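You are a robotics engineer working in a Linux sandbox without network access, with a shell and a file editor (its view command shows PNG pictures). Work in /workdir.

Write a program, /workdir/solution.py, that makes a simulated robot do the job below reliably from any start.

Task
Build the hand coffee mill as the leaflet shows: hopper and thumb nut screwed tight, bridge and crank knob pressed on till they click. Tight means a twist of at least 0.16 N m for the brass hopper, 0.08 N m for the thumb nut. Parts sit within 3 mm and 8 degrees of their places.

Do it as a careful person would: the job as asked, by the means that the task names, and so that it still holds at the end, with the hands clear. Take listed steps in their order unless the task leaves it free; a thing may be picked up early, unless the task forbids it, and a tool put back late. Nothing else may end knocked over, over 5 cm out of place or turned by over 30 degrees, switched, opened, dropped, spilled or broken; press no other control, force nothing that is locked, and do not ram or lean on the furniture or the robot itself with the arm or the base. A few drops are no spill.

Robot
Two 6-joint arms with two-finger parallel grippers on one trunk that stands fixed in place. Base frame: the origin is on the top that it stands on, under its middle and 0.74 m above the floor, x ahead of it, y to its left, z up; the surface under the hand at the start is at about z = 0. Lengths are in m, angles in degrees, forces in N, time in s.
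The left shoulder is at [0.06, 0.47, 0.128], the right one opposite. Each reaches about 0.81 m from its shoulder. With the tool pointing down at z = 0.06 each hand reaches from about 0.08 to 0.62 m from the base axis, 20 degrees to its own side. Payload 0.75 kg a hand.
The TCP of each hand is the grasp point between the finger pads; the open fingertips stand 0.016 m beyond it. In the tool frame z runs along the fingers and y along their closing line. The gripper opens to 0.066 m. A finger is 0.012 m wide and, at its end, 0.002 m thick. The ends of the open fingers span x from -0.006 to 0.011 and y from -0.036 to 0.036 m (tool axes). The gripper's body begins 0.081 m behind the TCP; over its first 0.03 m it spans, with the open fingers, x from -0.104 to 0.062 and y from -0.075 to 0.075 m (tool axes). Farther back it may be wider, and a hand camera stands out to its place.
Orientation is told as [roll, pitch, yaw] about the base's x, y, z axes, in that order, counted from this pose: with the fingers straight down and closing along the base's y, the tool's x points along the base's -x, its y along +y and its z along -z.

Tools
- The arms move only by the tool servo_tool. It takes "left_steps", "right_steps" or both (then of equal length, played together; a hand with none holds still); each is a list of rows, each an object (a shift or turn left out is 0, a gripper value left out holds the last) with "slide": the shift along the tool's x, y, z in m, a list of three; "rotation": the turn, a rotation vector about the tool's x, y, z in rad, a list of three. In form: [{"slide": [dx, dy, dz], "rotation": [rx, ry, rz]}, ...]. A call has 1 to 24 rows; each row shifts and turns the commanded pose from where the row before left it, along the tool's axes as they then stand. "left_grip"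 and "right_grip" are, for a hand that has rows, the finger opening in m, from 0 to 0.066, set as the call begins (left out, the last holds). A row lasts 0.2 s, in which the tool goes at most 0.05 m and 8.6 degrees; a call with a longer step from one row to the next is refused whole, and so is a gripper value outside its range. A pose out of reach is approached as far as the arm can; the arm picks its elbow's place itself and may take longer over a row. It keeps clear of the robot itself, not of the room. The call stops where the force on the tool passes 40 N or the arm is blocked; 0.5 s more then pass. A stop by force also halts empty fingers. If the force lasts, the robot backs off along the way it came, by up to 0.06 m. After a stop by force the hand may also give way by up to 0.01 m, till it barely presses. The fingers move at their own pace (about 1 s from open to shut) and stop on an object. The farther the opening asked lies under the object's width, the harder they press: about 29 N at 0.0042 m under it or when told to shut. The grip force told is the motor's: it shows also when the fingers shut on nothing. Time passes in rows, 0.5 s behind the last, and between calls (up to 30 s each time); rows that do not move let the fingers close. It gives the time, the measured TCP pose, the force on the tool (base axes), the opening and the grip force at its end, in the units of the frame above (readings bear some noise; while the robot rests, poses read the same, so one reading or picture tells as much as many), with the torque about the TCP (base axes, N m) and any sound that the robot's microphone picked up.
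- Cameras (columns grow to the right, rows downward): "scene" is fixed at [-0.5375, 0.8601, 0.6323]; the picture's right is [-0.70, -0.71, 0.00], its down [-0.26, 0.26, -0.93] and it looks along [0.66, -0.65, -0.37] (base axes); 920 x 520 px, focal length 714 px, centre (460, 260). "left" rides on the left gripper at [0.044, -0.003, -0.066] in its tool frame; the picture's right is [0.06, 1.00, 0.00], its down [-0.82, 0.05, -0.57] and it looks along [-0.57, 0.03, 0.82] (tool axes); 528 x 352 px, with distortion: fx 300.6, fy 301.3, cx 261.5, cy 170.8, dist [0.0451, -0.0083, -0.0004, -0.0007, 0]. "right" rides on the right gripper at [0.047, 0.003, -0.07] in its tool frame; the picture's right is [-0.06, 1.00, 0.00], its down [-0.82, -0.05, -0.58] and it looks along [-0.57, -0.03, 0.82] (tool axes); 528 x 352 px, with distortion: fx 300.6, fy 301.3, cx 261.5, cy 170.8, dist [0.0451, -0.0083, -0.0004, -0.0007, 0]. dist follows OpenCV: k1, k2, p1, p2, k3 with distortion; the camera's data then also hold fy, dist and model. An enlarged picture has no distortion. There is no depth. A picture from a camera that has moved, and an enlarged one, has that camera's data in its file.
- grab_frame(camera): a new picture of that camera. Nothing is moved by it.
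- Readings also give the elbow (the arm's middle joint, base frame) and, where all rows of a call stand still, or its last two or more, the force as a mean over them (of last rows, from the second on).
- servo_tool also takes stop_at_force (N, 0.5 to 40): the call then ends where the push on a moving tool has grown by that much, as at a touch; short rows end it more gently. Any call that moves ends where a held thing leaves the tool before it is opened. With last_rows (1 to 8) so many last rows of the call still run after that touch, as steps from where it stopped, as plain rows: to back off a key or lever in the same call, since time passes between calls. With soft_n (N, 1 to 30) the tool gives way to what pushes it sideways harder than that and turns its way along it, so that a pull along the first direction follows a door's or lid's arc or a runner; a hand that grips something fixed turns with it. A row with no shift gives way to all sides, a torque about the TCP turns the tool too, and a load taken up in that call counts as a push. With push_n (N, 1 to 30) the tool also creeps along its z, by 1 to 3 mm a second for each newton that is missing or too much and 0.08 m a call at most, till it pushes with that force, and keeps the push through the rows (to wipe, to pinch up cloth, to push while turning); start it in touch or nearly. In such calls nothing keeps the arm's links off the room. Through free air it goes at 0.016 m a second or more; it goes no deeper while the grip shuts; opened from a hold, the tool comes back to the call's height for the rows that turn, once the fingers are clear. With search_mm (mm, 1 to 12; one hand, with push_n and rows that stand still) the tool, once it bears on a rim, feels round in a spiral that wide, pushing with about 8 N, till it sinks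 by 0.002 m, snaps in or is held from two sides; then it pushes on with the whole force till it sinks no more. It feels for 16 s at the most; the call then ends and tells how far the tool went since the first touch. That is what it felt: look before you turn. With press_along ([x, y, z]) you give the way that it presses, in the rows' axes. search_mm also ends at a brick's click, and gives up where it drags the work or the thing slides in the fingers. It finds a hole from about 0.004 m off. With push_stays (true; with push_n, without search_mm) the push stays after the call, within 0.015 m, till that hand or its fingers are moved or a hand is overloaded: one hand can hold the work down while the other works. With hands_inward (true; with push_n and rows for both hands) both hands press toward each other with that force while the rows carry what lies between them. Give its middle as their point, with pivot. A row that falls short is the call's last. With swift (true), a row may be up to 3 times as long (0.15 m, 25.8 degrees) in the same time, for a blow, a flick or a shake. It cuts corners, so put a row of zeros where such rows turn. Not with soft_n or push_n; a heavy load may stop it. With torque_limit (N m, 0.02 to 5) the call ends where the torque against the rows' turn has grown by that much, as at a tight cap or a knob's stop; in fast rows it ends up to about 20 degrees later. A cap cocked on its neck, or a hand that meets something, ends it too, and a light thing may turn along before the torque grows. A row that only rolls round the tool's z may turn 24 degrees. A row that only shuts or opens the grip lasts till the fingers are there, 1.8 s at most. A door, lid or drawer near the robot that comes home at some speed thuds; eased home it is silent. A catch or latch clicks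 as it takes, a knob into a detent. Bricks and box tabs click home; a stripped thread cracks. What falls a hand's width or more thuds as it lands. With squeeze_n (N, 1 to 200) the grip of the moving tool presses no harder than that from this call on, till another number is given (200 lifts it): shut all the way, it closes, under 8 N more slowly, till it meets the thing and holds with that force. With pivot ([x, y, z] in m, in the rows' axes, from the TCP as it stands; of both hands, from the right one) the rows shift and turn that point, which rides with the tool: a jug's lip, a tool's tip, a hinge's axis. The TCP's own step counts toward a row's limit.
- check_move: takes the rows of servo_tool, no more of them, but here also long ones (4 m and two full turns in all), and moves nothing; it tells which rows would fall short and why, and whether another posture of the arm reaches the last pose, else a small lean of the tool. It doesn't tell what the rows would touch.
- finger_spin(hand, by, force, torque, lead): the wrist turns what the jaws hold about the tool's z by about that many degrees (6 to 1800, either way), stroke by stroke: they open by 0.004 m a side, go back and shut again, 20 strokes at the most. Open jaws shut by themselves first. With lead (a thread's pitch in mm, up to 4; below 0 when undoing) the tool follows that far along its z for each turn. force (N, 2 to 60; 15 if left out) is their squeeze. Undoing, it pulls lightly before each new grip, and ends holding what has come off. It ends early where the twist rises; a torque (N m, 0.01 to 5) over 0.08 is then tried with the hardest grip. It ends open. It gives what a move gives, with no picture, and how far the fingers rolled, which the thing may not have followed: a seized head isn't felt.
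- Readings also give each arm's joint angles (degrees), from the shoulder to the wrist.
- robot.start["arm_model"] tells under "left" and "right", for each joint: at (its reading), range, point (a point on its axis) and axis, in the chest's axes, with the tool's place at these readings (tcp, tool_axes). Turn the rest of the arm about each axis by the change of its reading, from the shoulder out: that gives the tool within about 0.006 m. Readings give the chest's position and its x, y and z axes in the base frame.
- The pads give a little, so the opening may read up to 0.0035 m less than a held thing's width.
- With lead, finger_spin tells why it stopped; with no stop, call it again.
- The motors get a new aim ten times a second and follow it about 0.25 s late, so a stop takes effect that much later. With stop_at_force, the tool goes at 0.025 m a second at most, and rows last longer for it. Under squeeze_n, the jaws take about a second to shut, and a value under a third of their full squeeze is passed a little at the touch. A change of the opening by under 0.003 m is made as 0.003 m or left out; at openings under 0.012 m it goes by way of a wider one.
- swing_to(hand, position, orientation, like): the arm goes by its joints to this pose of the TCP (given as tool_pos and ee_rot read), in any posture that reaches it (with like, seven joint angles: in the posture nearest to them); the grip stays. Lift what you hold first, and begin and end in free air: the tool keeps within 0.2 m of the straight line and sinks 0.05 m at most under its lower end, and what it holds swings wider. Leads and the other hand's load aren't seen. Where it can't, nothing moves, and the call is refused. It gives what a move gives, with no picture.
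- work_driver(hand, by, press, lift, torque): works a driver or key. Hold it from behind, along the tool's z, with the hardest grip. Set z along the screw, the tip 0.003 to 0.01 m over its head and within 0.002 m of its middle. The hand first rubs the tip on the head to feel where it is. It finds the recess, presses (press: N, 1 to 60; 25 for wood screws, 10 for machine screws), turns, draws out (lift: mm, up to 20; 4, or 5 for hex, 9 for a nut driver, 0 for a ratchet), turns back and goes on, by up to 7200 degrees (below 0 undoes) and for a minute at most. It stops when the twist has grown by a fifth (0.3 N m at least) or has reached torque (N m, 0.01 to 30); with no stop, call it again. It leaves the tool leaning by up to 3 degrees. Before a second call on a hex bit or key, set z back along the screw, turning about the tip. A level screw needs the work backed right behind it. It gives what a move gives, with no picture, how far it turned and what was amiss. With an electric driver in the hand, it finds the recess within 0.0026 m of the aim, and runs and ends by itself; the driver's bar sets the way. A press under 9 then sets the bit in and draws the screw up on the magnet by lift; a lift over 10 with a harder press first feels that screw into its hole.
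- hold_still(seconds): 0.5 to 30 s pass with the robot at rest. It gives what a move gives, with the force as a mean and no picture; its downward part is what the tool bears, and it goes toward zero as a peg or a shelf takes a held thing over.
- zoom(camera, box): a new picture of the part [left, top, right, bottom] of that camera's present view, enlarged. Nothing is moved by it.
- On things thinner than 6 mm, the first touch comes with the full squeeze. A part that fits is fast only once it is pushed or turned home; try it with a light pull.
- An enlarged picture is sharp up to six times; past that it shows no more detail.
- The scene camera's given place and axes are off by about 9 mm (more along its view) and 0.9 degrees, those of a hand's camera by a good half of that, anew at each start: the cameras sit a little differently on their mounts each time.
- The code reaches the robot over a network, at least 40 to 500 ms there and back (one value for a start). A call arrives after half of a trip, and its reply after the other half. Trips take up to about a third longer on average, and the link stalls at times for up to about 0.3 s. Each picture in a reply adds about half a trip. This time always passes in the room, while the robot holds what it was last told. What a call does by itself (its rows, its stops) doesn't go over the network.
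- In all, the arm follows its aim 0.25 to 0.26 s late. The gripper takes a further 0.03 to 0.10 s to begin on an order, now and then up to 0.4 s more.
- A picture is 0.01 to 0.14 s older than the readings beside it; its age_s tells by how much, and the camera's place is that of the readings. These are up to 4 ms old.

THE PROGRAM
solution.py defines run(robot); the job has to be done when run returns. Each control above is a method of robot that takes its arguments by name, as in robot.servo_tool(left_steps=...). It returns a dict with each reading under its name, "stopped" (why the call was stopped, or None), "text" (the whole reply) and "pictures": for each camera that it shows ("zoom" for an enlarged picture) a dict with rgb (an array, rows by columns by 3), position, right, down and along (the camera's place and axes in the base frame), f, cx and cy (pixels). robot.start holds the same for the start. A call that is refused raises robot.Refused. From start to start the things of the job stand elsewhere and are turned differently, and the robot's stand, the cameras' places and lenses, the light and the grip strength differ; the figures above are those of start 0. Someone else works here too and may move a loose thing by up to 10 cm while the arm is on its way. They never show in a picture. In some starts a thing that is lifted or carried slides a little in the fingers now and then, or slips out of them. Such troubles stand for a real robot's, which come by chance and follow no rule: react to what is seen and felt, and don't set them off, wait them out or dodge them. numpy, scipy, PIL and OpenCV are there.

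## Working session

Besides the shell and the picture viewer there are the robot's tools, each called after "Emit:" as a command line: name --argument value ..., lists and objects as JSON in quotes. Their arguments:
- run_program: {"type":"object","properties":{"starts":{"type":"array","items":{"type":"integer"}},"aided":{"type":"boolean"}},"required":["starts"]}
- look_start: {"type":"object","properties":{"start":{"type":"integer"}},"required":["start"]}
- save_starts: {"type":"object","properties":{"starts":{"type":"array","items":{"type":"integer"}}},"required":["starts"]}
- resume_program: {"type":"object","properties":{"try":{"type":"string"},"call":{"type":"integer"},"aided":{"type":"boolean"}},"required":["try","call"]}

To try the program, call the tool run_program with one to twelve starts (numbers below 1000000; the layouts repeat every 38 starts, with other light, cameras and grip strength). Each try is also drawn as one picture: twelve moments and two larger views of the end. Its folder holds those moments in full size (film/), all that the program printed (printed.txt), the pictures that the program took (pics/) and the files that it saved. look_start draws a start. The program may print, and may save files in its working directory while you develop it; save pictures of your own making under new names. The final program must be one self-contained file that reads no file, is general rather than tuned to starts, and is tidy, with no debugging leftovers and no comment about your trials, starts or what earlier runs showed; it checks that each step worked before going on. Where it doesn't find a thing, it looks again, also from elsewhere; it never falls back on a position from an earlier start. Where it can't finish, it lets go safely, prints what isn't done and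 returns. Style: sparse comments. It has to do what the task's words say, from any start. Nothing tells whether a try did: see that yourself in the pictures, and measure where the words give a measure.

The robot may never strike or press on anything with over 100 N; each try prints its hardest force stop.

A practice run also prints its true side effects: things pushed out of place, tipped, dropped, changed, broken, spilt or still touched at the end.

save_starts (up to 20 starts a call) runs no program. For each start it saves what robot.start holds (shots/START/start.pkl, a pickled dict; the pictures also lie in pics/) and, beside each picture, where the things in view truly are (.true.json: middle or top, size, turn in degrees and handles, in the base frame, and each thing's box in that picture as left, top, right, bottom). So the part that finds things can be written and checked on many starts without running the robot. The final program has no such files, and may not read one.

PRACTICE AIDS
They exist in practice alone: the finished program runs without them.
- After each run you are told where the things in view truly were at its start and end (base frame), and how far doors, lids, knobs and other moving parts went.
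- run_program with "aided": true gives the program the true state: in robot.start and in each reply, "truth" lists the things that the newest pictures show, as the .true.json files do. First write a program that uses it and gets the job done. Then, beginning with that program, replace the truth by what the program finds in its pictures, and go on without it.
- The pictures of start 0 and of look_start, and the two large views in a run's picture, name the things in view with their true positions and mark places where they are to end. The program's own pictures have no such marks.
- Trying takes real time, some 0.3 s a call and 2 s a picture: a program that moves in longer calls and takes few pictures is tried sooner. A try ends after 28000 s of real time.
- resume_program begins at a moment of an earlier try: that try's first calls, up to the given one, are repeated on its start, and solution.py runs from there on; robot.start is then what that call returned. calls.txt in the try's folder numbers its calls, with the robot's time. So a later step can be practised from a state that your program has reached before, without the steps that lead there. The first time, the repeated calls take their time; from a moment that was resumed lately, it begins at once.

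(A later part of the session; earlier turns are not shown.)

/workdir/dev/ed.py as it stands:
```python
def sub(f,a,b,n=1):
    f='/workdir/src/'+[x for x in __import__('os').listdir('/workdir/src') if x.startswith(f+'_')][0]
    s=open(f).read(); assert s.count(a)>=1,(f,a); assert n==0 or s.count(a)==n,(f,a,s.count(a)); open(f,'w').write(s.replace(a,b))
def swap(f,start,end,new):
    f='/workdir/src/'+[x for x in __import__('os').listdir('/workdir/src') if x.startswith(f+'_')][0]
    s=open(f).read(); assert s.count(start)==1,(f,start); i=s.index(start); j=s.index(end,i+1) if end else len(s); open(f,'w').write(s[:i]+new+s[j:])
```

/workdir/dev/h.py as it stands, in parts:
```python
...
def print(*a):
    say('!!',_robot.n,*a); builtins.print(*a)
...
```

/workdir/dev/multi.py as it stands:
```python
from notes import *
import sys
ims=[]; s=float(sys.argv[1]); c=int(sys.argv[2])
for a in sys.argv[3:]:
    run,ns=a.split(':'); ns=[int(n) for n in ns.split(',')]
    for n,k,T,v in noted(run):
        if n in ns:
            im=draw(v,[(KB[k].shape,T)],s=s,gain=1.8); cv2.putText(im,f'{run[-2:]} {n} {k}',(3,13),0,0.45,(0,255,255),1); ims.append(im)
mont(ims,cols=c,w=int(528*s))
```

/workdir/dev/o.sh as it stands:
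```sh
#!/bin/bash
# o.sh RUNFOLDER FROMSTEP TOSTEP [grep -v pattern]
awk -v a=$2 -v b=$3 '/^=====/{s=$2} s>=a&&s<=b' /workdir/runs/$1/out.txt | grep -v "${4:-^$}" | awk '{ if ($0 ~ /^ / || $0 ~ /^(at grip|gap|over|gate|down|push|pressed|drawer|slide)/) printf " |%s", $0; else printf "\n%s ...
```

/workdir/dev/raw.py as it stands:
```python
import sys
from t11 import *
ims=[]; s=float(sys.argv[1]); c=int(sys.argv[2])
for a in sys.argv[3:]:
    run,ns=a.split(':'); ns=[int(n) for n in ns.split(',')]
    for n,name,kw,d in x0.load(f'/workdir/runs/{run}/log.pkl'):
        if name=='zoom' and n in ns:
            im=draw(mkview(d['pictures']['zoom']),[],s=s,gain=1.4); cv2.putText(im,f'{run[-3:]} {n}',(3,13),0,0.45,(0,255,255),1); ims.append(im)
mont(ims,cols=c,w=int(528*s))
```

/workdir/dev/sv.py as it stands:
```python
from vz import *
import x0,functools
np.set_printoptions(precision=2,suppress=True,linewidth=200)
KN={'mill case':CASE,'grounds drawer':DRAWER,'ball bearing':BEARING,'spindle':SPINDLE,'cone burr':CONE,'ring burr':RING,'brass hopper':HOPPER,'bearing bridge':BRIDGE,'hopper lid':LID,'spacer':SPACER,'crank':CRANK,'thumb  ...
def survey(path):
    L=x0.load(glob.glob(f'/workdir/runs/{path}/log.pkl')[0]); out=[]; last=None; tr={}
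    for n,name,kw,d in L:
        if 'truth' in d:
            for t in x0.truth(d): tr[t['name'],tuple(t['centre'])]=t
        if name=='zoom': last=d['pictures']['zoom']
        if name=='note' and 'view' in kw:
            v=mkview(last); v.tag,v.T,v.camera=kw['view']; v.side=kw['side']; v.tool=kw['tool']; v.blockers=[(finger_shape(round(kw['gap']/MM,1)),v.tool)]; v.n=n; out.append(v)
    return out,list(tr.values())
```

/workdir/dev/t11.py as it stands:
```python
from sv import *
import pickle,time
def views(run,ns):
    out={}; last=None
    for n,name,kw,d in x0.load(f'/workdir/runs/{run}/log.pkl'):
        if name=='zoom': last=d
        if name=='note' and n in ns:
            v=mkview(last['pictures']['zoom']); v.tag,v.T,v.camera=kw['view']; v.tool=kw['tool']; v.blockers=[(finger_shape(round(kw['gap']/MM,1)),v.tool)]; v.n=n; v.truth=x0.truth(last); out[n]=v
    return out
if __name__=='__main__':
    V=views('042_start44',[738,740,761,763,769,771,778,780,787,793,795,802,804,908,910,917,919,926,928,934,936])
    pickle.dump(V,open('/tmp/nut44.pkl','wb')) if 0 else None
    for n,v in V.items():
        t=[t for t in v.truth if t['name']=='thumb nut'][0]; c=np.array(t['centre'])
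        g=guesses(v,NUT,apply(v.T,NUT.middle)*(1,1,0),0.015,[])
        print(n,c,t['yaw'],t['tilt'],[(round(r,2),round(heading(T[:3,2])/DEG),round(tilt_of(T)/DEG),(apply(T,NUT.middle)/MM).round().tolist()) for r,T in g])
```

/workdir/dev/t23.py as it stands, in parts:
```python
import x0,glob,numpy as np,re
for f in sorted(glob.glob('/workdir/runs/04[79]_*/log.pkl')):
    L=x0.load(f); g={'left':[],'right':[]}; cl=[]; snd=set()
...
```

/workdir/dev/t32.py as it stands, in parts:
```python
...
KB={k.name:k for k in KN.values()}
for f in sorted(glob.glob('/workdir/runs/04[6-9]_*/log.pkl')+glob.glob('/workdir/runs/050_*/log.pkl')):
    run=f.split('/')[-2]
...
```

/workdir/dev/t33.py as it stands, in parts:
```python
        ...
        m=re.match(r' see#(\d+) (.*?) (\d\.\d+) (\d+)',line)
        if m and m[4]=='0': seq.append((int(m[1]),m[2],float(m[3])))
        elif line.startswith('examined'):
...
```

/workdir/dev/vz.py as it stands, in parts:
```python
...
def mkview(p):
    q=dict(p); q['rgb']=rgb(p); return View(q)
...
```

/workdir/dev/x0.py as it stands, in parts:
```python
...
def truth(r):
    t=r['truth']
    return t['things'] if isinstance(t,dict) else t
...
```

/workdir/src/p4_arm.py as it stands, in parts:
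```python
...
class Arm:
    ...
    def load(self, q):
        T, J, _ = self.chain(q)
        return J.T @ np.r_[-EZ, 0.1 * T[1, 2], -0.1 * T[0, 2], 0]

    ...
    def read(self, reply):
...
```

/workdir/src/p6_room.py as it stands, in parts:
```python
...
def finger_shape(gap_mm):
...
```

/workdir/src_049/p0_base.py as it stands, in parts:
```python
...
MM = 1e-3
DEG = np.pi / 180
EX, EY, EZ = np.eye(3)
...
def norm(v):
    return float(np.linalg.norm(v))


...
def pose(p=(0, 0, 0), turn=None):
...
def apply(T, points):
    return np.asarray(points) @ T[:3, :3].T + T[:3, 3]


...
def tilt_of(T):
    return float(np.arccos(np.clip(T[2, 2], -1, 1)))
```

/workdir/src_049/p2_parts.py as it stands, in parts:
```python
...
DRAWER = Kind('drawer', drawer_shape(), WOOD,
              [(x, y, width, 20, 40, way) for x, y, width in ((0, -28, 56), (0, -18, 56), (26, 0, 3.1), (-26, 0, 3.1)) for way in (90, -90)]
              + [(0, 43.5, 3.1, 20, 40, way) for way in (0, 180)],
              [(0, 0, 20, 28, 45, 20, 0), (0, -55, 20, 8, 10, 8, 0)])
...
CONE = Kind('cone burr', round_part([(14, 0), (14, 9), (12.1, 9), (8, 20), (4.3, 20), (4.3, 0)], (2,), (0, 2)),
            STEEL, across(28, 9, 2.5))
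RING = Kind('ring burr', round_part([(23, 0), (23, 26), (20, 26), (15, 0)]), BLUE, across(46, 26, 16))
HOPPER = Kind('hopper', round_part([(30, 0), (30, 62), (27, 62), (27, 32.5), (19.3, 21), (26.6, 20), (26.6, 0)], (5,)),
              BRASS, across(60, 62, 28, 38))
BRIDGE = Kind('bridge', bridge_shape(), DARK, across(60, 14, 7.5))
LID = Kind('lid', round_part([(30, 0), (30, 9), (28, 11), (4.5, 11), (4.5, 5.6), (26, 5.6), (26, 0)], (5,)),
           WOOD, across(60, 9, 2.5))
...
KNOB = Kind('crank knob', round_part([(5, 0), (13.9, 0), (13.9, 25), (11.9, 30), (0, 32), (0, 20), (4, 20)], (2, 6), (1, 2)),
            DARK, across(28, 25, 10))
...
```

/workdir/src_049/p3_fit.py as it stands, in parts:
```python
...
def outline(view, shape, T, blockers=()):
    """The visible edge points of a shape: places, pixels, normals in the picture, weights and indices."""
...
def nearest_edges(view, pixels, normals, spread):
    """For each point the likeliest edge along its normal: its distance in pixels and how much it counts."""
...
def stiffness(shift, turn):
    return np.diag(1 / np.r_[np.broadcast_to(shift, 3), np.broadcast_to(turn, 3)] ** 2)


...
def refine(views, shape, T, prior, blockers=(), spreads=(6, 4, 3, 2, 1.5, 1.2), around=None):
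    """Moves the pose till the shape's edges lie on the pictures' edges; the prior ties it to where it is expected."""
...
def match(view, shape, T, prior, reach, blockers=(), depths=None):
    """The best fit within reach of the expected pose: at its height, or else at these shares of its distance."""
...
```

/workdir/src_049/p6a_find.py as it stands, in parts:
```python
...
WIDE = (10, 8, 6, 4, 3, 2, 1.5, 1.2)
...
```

```bash
cd /workdir/dev; sed -i "s/(\\\\d\\\\.\\\\d+) (\\\\d+)',line)/(\\\\d\\\\.\\\\d+) *\$',line)/; s/if m and m\[4\]=='0': seq/if m: seq/" t33.py; grep -n "re.match" t33.py; python3 t33.py | cut -c1-260
```

```text
8:        m=re.match(r' see#(\d+) (.*?) (\d\.\d+) *$',line)
1005
FALSE first views with high rating
047_start109 False examined spindle 0.29 [(340, 'spindle', 0.56, False, 269), (342, 'spindle', 0.31, False, 246)]
047_start109 False examined spindle 0.25 [(369, 'spindle', 0.6, False, 253), (371, 'spindle', 0.33, False, 243)]
047_start109 True examined spindle 0.56 0.33 4 spindle [534.1 -125.6 [(401, 'spindle', 0.81, False, 244), (403, 'spindle', 0.54, False, 216), (405, 'spindle', 0.47, False, 214), (407, 'spindle', 0.56, False, 213)]
047_start109 True examined spindle 0.55 0.26 4 spindle [534.1 -137.4 [(410, 'spindle', 0.55, False, 249), (412, 'spindle', 0.6, False, 238), (414, 'spindle', 0.57, False, 248), (417, 'spindle', 0.55, False, 236)]
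047_start109 True examined spindle 0.48 0.30 4 spindle [533.9 -125.2 [(420, 'spindle', 0.7, False, 326), (422, 'spindle', 0.49, False, 242), (424, 'spindle', 0.43, False, 241), (427, 'spindle', 0.48, False, 245)]
047_start109 True examined spindle 0.56 0.27 4 spindle [534.2 -134.9 [(430, 'spindle', 0.59, False, 246), (432, 'spindle', 0.6, False, 238), (434, 'spindle', 0.56, False, 247), (437, 'spindle', 0.56, False, 237)]
047_start109 True examined spindle 0.57 0.29 4 spindle [534.1 -135.5 [(440, 'spindle', 0.71, False, 326), (442, 'spindle', 0.5, False, 242), (444, 'spindle', 0.59, False, 240), (447, 'spindle', 0.57, False, 240)]
047_start84 True examined thumb nut 0.80 0 1 thumb nut [425.8 -404. [(766, 'thumb nut', 0.8, False, 220)]
047_start88 True examined hopper 0.74 0 1 hopper [490.6 273.5 39.1] [(66, 'hopper', 0.74, False, 229)]
047_start88 True examined ring burr 0.81 0 2 ring burr [480.8 111.4 [(68, 'ring burr', 0.84, False, 230), (70, 'ring burr', 0.81, False, 245)]
047_start88 True examined bearing 0.88 0.70 1 bearing [279.7 315.5  [(72, 'bearing', 0.88, False, 178)]
047_start88 True examined cone burr 0.74 0.184 1 cone burr [402.3 2 [(76, 'cone burr', 0.74, False, 201)]
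047_start88 True examined spindle 0.64 0.55 2 spindle [218.9 2.7 63 [(346, 'spindle', 0.82, True, 167), (348, 'spindle', 0.64, False, 186)]
047_start88 False examined spindle 0.242 [(351, 'spindle', 0.8, False, 178)]
047_start88 True examined spindle 0.63 0.45 2 spindle [566.3 -83.2  [(393, 'spindle', 0.7, False, 191), (395, 'spindle', 0.63, False, 193)]
047_start88 True examined spindle 0.75 0.38 2 spindle [570.6 -84.8  [(399, 'spindle', 0.77, False, 244), (401, 'spindle', 0.75, False, 222)]
047_start88 True examined spindle 0.75 0.37 2 spindle [570.2 -84.8  [(404, 'spindle', 0.79, False, 242), (406, 'spindle', 0.75, False, 226)]
047_start88 True examined spindle 0.75 0.43 2 spindle [570.1 -84.7  [(409, 'spindle', 0.79, False, 241), (411, 'spindle', 0.75, False, 226)]
050_start114 True examined crank 0.80 0.74 2 spacer [458.1 -145.5 15 [(114, 'spacer', 0.84, False, 60), (116, 'spacer', 0.8, False, 61)]
050_start114 False examined spacer 0.41 [(770, 'spacer', 0.68, False, 154), (772, 'spacer', 0.48, False, 149), (774, 'spacer', 0.41, False, 143)]
050_start114 False examined spacer 0.228 [(832, 'spacer', 0.63, False, 173), (834, 'spacer', 0.37, False, 159)]
050_start126 True examined hopper 0.72 0 1 hopper [492.3 274.7 39.6] [(65, 'hopper', 0.72, False, 238)]
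050_start126 True examined ring burr 0.82 0 2 ring burr [482.6 112.9 [(67, 'ring burr', 0.85, False, 238), (69, 'ring burr', 0.82, False, 250)]
050_start126 True examined bearing 0.85 0.69 1 bearing [279.9 316.1  [(71, 'bearing', 0.85, False, 186)]
050_start126 True examined cone burr 0.85 0 1 cone burr [402.6 223.9 [(75, 'cone burr', 0.85, False, 211)]
050_start126 True examined cone burr 0.84 0 1 cone burr [401.7 224.1 [(273, 'cone burr', 0.84, False, 217)]
050_start126 True examined ring burr 0.84 0 2 ring burr [480.9 112.3 [(313, 'ring burr', 0.85, False, 240), (315, 'ring burr', 0.84, False, 255)]
050_start126 True examined hopper 0.62 0 2 hopper [489.1 275.0 40.4] [(351, 'hopper', 0.62, False, 244), (353, 'hopper', 0.62, False, 261)]
050_start126 True examined bearing 0.86 0.69 1 bearing [279.4 316.7  [(457, 'bearing', 0.86, False, 188)]
TRUE rejected
047_start109 examined spindle 0.43 [(325, 'spindle', 0.76, True, 95, 90, 201), (327, 'spindle', 0.46, True, 92, 90, 191), (329, 'spindle', 0.43, True, 67, 90, 212)]
047_start80 examined drawer 0.212 [(217, 'drawer', 0.3, True, 23, 90, 254)]
049_start94 examined drawer 0.187 [(222, 'drawer', 0.24, True, 90, 90, 271)]
049_start94 examined drawer 0.25 [(275, 'drawer', 0.3, True, 55, 0, 273)]
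050_start114 examined spacer 0.43 [(801, 'spacer', 0.87, True, 11, 0, 163), (804, 'spacer', 0.5, True, 12, 0, 168), (808, 'spacer', 0.54, True, 1, 0, 167)]
050_start114 examined spacer 0.43 [(856, 'spacer', 0.87, True, 11, 0, 163), (859, 'spacer', 0.5, True, 10, 0, 168), (863, 'spacer', 0.55, True, 1, 0, 166)]
050_start114 examined spacer 0.44 [(926, 'spacer', 0.87, True, 11, 0, 164), (929, 'spacer', 0.51, True, 11, 0, 167), (933, 'spacer', 0.56, True, 1, 0, 168)]
050_start114 examined spacer 0.43 [(985, 'spacer', 0.87, True, 10, 0, 162), (988, 'spacer', 0.5, True, 10, 0, 167), (992, 'spacer', 0.52, True, 2, 0, 165)]
050_start115 examined cone burr 0.152 [(297, 'cone burr', 0.18, True, 52, 90, 210)]
050_start120 examined cone burr 0.42 [(78, 'cone burr', 0.5, True, 30, 30, 193), (80, 'cone burr', 0.42, True, 32, 30, 203), (83, 'cone burr', 0.5, True, 30, 30, 195)]
050_start120 examined drawer 0.196 [(197, 'drawer', 0.22, True, 57, 0, 280)]
accepted with wrong tilt
047_start109 examined drawer 0.77 0 2 drawer [258.4 382.4 25.7] 170.9 [(63, 'drawer', 0.78, True, 9, 9, 224), (65, 'drawer', 0.77, True, 171, 9, 227)]
047_start80 examined drawer 0.81 0 2 drawer [273.7 339.7 30.4] 179.8 [(194, 'drawer', 0.82, True, 179, 0, 252), (196, 'drawer', 0.81, True, 180, 0, 246)]
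047_start80 examined drawer 0.78 0 3 drawer [314.3 320.6 30.1] 179.9 [(245, 'drawer', 0.76, True, 176, 0, 253), (247, 'drawer', 0.75, True, 1, 0, 247), (250, 'drawer', 0.78, True, 180, 0, 253)]
049_start102 examined hopper 0.80 0 2 hopper [513.5 224.8 36.8] 167.2 [(69, 'hopper', 0.86, True, 13, 13, 249), (71, 'hopper', 0.8, True, 167, 13, 247)]
049_start94 examined drawer 0.77 0.072 3 drawer [308.6 399.0 25.7] 165.2 [(64, 'drawer', 0.73, True, 165, 15, 243), (66, 'drawer', 0.72, True, 16, 15, 247), (69, 'drawer', 0.77, True, 165, 15, 245)]
049_start94 examined drawer 0.76 0 3 drawer [308.6 399.5 24.9] 165.4 [(197, 'drawer', 0.75, True, 15, 15, 239), (199, 'drawer', 0.74, True, 15, 15, 242), (202, 'drawer', 0.76, True, 165, 15, 242)]
049_start97 examined drawer 0.76 0.41 2 drawer [185.5 135.5 24.6] 174.0 [(61, 'drawer', 0.77, True, 6, 6, 230), (63, 'drawer', 0.76, True, 174, 6, 234)]
049_start97 examined drawer 0.78 0 2 drawer [185.5 135.8 23.6] 174.0 [(155, 'drawer', 0.77, True, 6, 6, 227), (157, 'drawer', 0.78, True, 174, 6, 230)]
049_start99 examined hopper 0.78 0.121 2 hopper [521.0 344.7 39.4] 165.9 [(63, 'hopper', 0.78, True, 14, 14, 236), (65, 'hopper', 0.78, True, 166, 14, 240)]
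050_start119 examined hopper 0.76 0 2 hopper [516.7 374.2 38.5] 168.0 [(68, 'hopper', 0.83, True, 12, 11, 221), (70, 'hopper', 0.76, True, 168, 11, 229)]
050_start120 examined drawer 0.80 0 2 drawer [222.0 332.2 26.8] 171.3 [(62, 'drawer', 0.85, True, 171, 9, 240), (64, 'drawer', 0.8, True, 171, 9, 241)]
050_start131 examined hopper 0.83 0 2 hopper [507.9 133.1 35.0] 168.5 [(67, 'hopper', 0.83, True, 12, 11, 245), (69, 'hopper', 0.83, True, 168, 11, 246)]
050_start147 examined hopper 0.66 0 1 hopper [256.3 100.0 31.6] 0.30 [(576, 'hopper', 0.66, True, 0, 180, 245)]
050_start151 examined hopper 0.80 0 2 hopper [505.7 194.3 36.8] 162.8 [(63, 'hopper', 0.83, True, 17, 16, 233), (65, 'hopper', 0.8, True, 163, 16, 238)]
weak accepted
047_start109 examined spindle 0.55 0.26 4 spindle [534.1 -137.4 7.9] 90.5 [(410, 0.55, False, 96, 90), (412, 0.6, False, 90, 90), (414, 0.57, False, 90, 90), (417, 0.55, False, 90, 90)]
047_start109 examined spindle 0.48 0.30 4 spindle [533.9 -125.2 8.1] 90.3 [(420, 0.7, False, 27, 90), (422, 0.49, False, 92, 90), (424, 0.43, False, 81, 90), (427, 0.48, False, 90, 90)]
047_start93 examined cone burr 0.49 0.234 4 cone burr [517.2 216.2 14.6] 22.1 [(82, 0.58, True, 22, 22), (84, 0.57, True, 22, 22), (87, 0.44, True, 22, 22), (90, 0.49, True, 22, 22)]
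050_start115 examined cone burr 0.50 0 4 cone burr [313.0 118.7 12.5] 89.9 [(305, 0.17, True, 27, 90), (307, 0.42, True, 90, 90), (309, 0.48, True, 90, 90), (312, 0.5, True, 90, 90)]
050_start131 examined cone burr 0.51 0 4 cone burr [517.6 217.0 14.2] 22.1 [(85, 0.6, True, 22, 22), (87, 0.59, True, 22, 22), (90, 0.46, True, 22, 22), (93, 0.51, True, 22, 22)]
```

```bash
cd /workdir/dev; python3 multi.py 0.75 4 047_start80:194,196,245,250 049_start94:64,197,199,202 049_start97:155,157 050_start120:62,64; W=600 ./o.sh 049_start94 3 3 | cut -c1-420 | head -30;  W=600 ./o.sh 049_start97 3 3 | cut -c1-420 | head -14
```

```text
===== 3 the drawer call 192 t 846 | see#194 mill 0.83 279 [-0.57 -0.12 0.49 -0.23 0.17 -0.00] | see#197 drawer 0.75 | knob ends [0.15 0.00] | see#199 drawer 0.74 | knob ends [0.22 0.00] | knob ends [0.00 0.00] | see#202 drawer 0.76 | knob ends [0.22 0.00] | knob ends [0.00 0.00] | knob ends [1.00 0.00]
examined drawer 0.76 0 3 drawer [308.6 399.5 24.9] 165.4
grip drawer inf False
grip drawer 148.3 (135.0 0.066 [3.4 26.8 99.4 13.3 99.5 -6.7])
grip drawer 148.3 (135.0 0.066 [3.4 26.8 99.4 13.3 99.5 -6.7]) | see#204 drawer 0.73 109 [-2.0 -0.8 0.0 1.2 -0.4 -0.3] |at grip [-0.21 0.01 -0.12] |gap 55.0 | held#211 drawer 0.68 81 [0.21 -0.31 -0.52 0.85 -0.28 0.48]
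grip drawer 62.8 (55.0 0.066 [115.8 -24.2 145.2 -42.5 52.5 -90.7])
grip drawer 43.3 (35.0 0.066 [127.3 7.0 126.5 -47.3 83.9 -41.9])
grip drawer 50.0 (35.0 0.015 [115.9 24.2 105.7 -27.8 99.6 -27.3])
grip drawer inf False
grip drawer 41.8 (35.0 0.066 [63.3 25.0 97.7 27.8 106.1 27.0])
grip drawer 43.0 (35.0 0.066 [48.5 9.4 123.0 44.4 86.5 37.4])
grip drawer 88.3 (55.0 0.066 [61.8 -32.8 150.9 28.8 34.3 129.9])
grip drawer 66.7 (55.0 0.066 [97.6 -28.2 148.0 -39.9 43.1 -108.0])
grip drawer 43.7 (35.0 0.066 [117.6 2.1 133.4 -53.6 77.4 -44.9])
grip drawer 50.4 (35.0 0.015 [107.9 21.1 111.3 -33.5 94.5 -31.3])
grip drawer inf False
grip drawer 41.5 (35.0 0.066 [56.7 29.9 89.2 23.2 111.8 23.3])
grip drawer 42.7 (35.0 0.066 [41.6 15.7 113.2 39.9 92.6 35.9])
grip drawer inf False
grip drawer inf False
grip drawer 43.0 (35.0 0.066 [132.7 -1.6 138.2 -44.0 84.5 -37.0])
grip drawer 41.9 (35.0 0.066 [114.5 14.1 115.7 -28.8 99.2 -28.3])
grip drawer 41.4 (35.0 0.066 [57.4 18.2 109.3 22.7 103.9 20.4]) | see#222 drawer 0.240 | knob ends [0.00 0.00]
examined drawer 0.187
try drawer 0.69 [76.3 184.4 33.9] | see#228 drawer 0.62 | knob ends [1.00 0.00] | see#230 drawer 0.61 | knob ends [1.00 0.00] | see#233 drawer 0.59 | knob ends [1.00 0.00] | see#236 drawer 0.58 | knob ends [1.00 0.00]
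examined drawer 0.58 0 4 drawer [75.0 184.6 53.6] 89.7
grip drawer inf False
grip drawer 41.8 (35.0 0.066 [64.1 25.4 96.8 26.9 106.6 26.7])
grip drawer 41.8 (35.0 0.066 [64.1 25.4 96.8 26.9 106.6 26.7]) | see#238 drawer 0.50 199 [-0.96 0.83 0.44 0.55 0.30 -0.21] |at grip [-0.85 0.33 0.45] |gap 55.0 | held#243 drawer 0.52 181 [0.44 -0.06 -0.80 -0.27 -0.62 -0.03]

===== 3 the drawer call 151 t 720 | see#153 mill 0.87 218 [-1.11 0.61 0.39 -0.32 0.15 -0.36] | see#155 drawer 0.77 | knob ends [0.52 0.00] | see#157 drawer 0.78 | knob ends [0.59 0.00]
examined drawer 0.78 0 2 drawer [185.5 135.8 23.6] 174.0
grip drawer inf False
grip drawer 146.8 (135.0 0.066 [46.9 3.9 131.4 58.4 50.4 -121.0])
grip drawer 146.8 (135.0 0.066 [46.9 3.9 131.4 58.4 50.4 -121.0]) | see#160 drawer 0.92 42 [-3.5 1.2 -1.6 -0.6 -0.2 -0.1] |at grip [-0.15 0.21 -0.56] |gap 55.1 | held#167 drawer 0.88 41 [0.14 0.02 0.24 -0.01 -0.04 -0.26]
grip drawer 44.7 (35.0 0.066 [73.4 31.5 90.5 19.9 111.1 -156.9])
grip drawer 41.4 (35.0 0.066 [57.9 20.7 112.3 37.2 92.4 -145.1])
grip drawer 42.5 (35.0 0.066 [45.8 3.9 139.6 57.7 72.0 -140.2])
grip drawer 42.7 (35.0 0.066 [133.8 3.0 140.9 -58.4 71.0 145.8])
grip drawer 41.6 (35.0 0.066 [122.0 20.1 113.4 -37.6 91.5 150.4])
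grip drawer 70.6 (55.0 0.015 [106.9 14.3 103.2 -13.3 96.6 -18.0])
grip drawer 41.1 (35.0 0.066 [46.4 26.8 101.4 29.2 101.1 -149.7])
grip drawer 41.9 (35.0 0.066 [32.1 12.2 126.7 47.3 81.5 -141.8])
```

View /tmp/a.png

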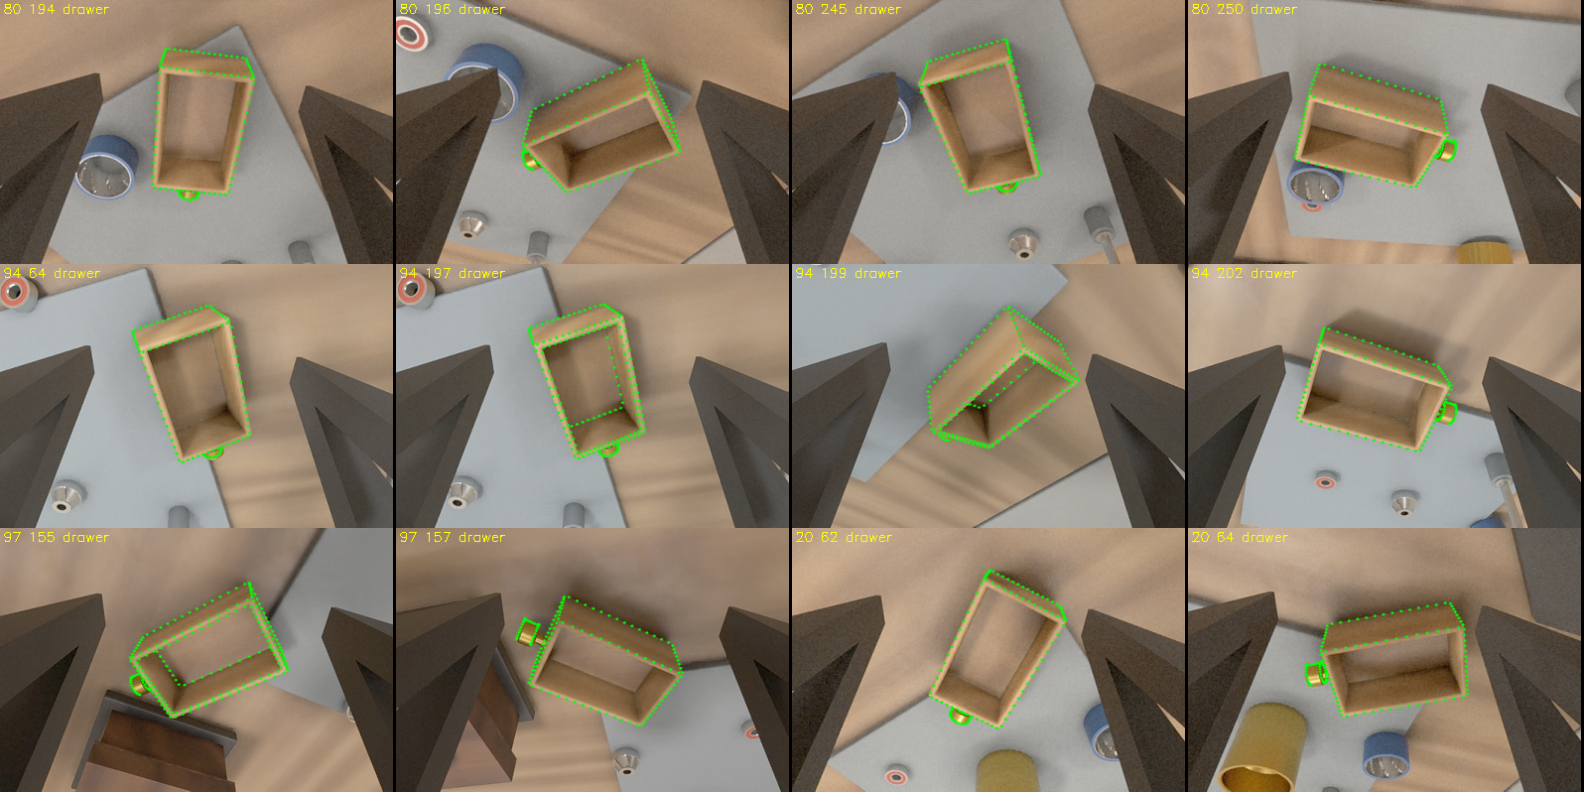

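```bash
cd /workdir/dev
python3 - <<'E'
from ed import *
sub('p2',"(27, 32.5), (19.3, 21), (26.6, 20), (26.6, 0)], (5,))","(27, 37), (19, 26.2), (26.6, 26), (26.6, 0)], (5,))")
E
cat > t34.py <<'E'
# gather examine sequences with pictures for offline tests
from sv import *
import re,pickle
KB={k.name:k for k in KN.values()}; NK={k.name:n for n,k in KN.items()}
out=[]
for f in sorted(glob.glob('/workdir/runs/04[79]_*/log.pkl')+glob.glob('/workdir/runs/050_*/log.pkl')):
    run=f.split('/')[-2]
    txt=open(f.replace('log.pkl','out.txt')).read()
    L=x0.load(f); last=None; info={}
    for n,name,kw,d in L:
        if name=='zoom': last=d
        if name=='note' and 'view' in kw and last is not None: info[n]=(kw,last['pictures']['zoom'],x0.truth(last) if 'truth' in last else [])
    seq=[]; rows=[]
    for line in txt.splitlines():
        m=re.match(r' see#(\d+) (.*?) (\d\.\d+) *$',line)
        if m: seq.append((int(m[1]),m[2],float(m[3])))
        elif line.startswith('examined'):
            if seq and all(n in info for n,_,_ in seq): rows.append((run,line,[(n,k,r)+info[n] for n,k,r in seq]))
            seq=[]
        elif line.startswith('====') or line.startswith('!!'): seq=[]
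    pickle.dump(rows,open(f'/tmp/ex_{run}.pkl','wb'))
E
python3 t34.py; du -ch /tmp/ex_*.pkl | tail -1; head -12 vz.py; df -h /tmp /workdir | cat
```

```text
79M	total
import sys,glob,os
from x0 import load,rgb,Log,Kin,qof,truth,rot_of,rpy_of
from mont import mont
for _f in sorted(glob.glob('/workdir/src/p*.py')): exec(compile(open(_f).read(),_f,'exec'))
np.set_printoptions(precision=2,suppress=True,linewidth=200)
say=lambda *a,**k:None
def mkview(p):
    q=dict(p); q['rgb']=rgb(p); return View(q)
def draw(view,items,blockers=(),s=1,gain=1.0):
    im=view.rgb[:,:,::-1].astype(np.float32)
    im=np.ascontiguousarray((255*(im/255)**(1/gain)).astype(np.uint8))
    im=cv2.resize(im,None,fx=s,fy=s,interpolation=cv2.INTER_CUBIC)
Filesystem      Size  Used Avail Use% Mounted on
/dev/vda        252G  7.8G   74G  10% /
/dev/vda        252G  7.8G   74G  10% /
```

```bash
cd /workdir/dev; cat > ex.py <<'E'
from sv import *
import re,pickle
KB={k.name:k for k in KN.values()}; NK={k.name:n for n,k in KN.items()}
def exams(pat='*'):
    for f in sorted(glob.glob(f'/tmp/ex_{pat}.pkl')):
        for run,line,seq in pickle.load(open(f,'rb')):
            yield run,line,seq
def mk(item):
    n,k,r,kw,pic,tr=item
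    v=mkview(pic); v.tag,v.T,v.camera=kw['view']; v.tool=kw['tool']; v.blockers=[(finger_shape(round(kw['gap']/MM,1)),v.tool)]; v.n=n; v.truth=tr; v.kind=KB[k]; v.r=r
    return v
def true_of(v):
    c=apply(v.T,v.kind.middle)
    d=[(norm(c[:2]-np.array(t['centre'])[:2]),t['tilt']) for t in v.truth if t['name']==NK[v.kind.name]]
    return min(d) if d else (9,0)
E
cat > t35.py <<'E'
from ex import *
def support(views,kind,T):
    total=0;count=0
    for view in views:
        own=refine([view],kind.shape,T,stiffness(2*MM,DEG),(),WIDE[2:]).T
        _,px,nn,w,_=outline(view,kind.shape,own)
        if len(px)<5: continue
        miss,clear=nearest_edges(view,px,nn,1.5)
        total+=w@(clear*np.exp(-0.5*(miss/1.3)**2)-0.35); count+=w.sum()
    return total/len(views)
res={}
for run,line,seq in exams():
    kind=KB[seq[-1][1]]
    if kind not in (DRAWER,HOPPER,RING,LID,BRIDGE,KNOB,CONE) or len(line.split())<7: continue
    vs=[mk(i) for i in seq]; v=vs[-1]; d,tilt=true_of(v)
    T=v.T; F=T@pose(EZ*kind.height,EY*np.pi)
    if abs(tilt_of(T)/DEG-tilt)>abs(tilt_of(F)/DEG-tilt): T,F=F,T
    m=support(vs,kind,T)-support(vs,kind,F)
    res.setdefault(kind.name,[]).append((round(m,1),run[1:3]+'_'+run[9:],v.n,tilt,len(vs)))
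for k,r in res.items():
    r.sort(); print(k,len(r),'median',r[len(r)//2][0],[tuple(map(lambda x: float(x) if isinstance(x,np.floating) else x,a)) for a in r[:7]],[ (float(a[0]),a[3]) for a in r if a[3]>60])
E
time python3 t35.py
```

```text
drawer 83 median 33.0 [(-7.0, '49_94', 236, 90, 4), (5.1, '47_80', 225, 90, 2), (20.0, '49_94', 256, 180, 2), (26.7, '49_105', 209, 9, 2), (27.1, '49_105', 66, 9, 2), (27.4, '47_87', 63, 0, 2), (27.4, '49_111', 277, 0, 2)] [(-7.0, 90), (5.1, 90), (20.0, 180)]
hopper 73 median 34.3 [(-3.0, '50_151', 65, 16, 2), (-0.7, '49_106', 69, 17, 2), (0.7, '49_99', 65, 14, 2), (1.2, '47_93', 66, 11, 2), (1.3, '50_131', 69, 11, 2), (1.7, '50_119', 70, 11, 2), (2.2, '47_79', 67, 14, 2)] [(19.8, 180)]
ring burr 70 median 49.4 [(25.1, '50_114', 69, 17, 2), (26.7, '49_94', 77, 17, 2), (28.2, '49_105', 70, 0, 1), (30.2, '49_101', 72, 20, 2), (30.8, '49_97', 69, 14, 2), (31.0, '47_84', 69, 16, 2), (34.3, '49_94', 457, 17, 2)] []
cone burr 72 median 51.0 [(42.7, '49_101', 291, 0, 1), (43.2, '47_80', 82, 0, 1), (43.4, '49_101', 78, 0, 1), (44.2, '47_84', 77, 0, 2), (44.3, '47_93', 90, 22, 4), (44.6, '47_89', 301, 0, 1), (45.1, '47_109', 73, 0, 1)] [(54.0, 90)]
lid 71 median 49.5 [(42.0, '50_115', 573, 0, 1), (42.5, '49_98', 102, 0, 1), (42.7, '47_86', 111, 0, 1), (43.0, '49_104', 648, 17, 2), (43.5, '47_86', 595, 0, 1), (43.5, '50_120', 660, 13, 2), (43.6, '47_84', 102, 0, 1)] []
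bridge 69 median 114.7 [(89.6, '49_95', 492, 0, 1), (90.6, '49_95', 98, 0, 1), (93.4, '49_99', 102, 0, 1), (93.5, '49_99', 454, 0, 1), (94.1, '49_105', 107, 16, 2), (96.9, '49_105', 513, 16, 2), (99.3, '49_102', 465, 0, 1)] []
crank knob 109 median 48.1 [(-42.3, '47_86', 1116, 90, 2), (-42.2, '50_119', 869, 90, 2), (-37.2, '47_86', 1092, 90, 2), (-35.8, '47_80', 1055, 90, 2), (-29.9, '47_93', 894, 90, 2), (33.2, '50_115', 910, 0, 1), (37.0, '49_94', 122, 0, 1)] [(-42.3, 90), (-42.2, 90), (-37.2, 90), (-35.8, 90), (-29.9, 90), (42.0, 90), (42.6, 90), (45.6, 90), (45.7, 90), (48.2, 90)]
real	0m18.895s
user	0m18.522s
sys	0m0.523s
```

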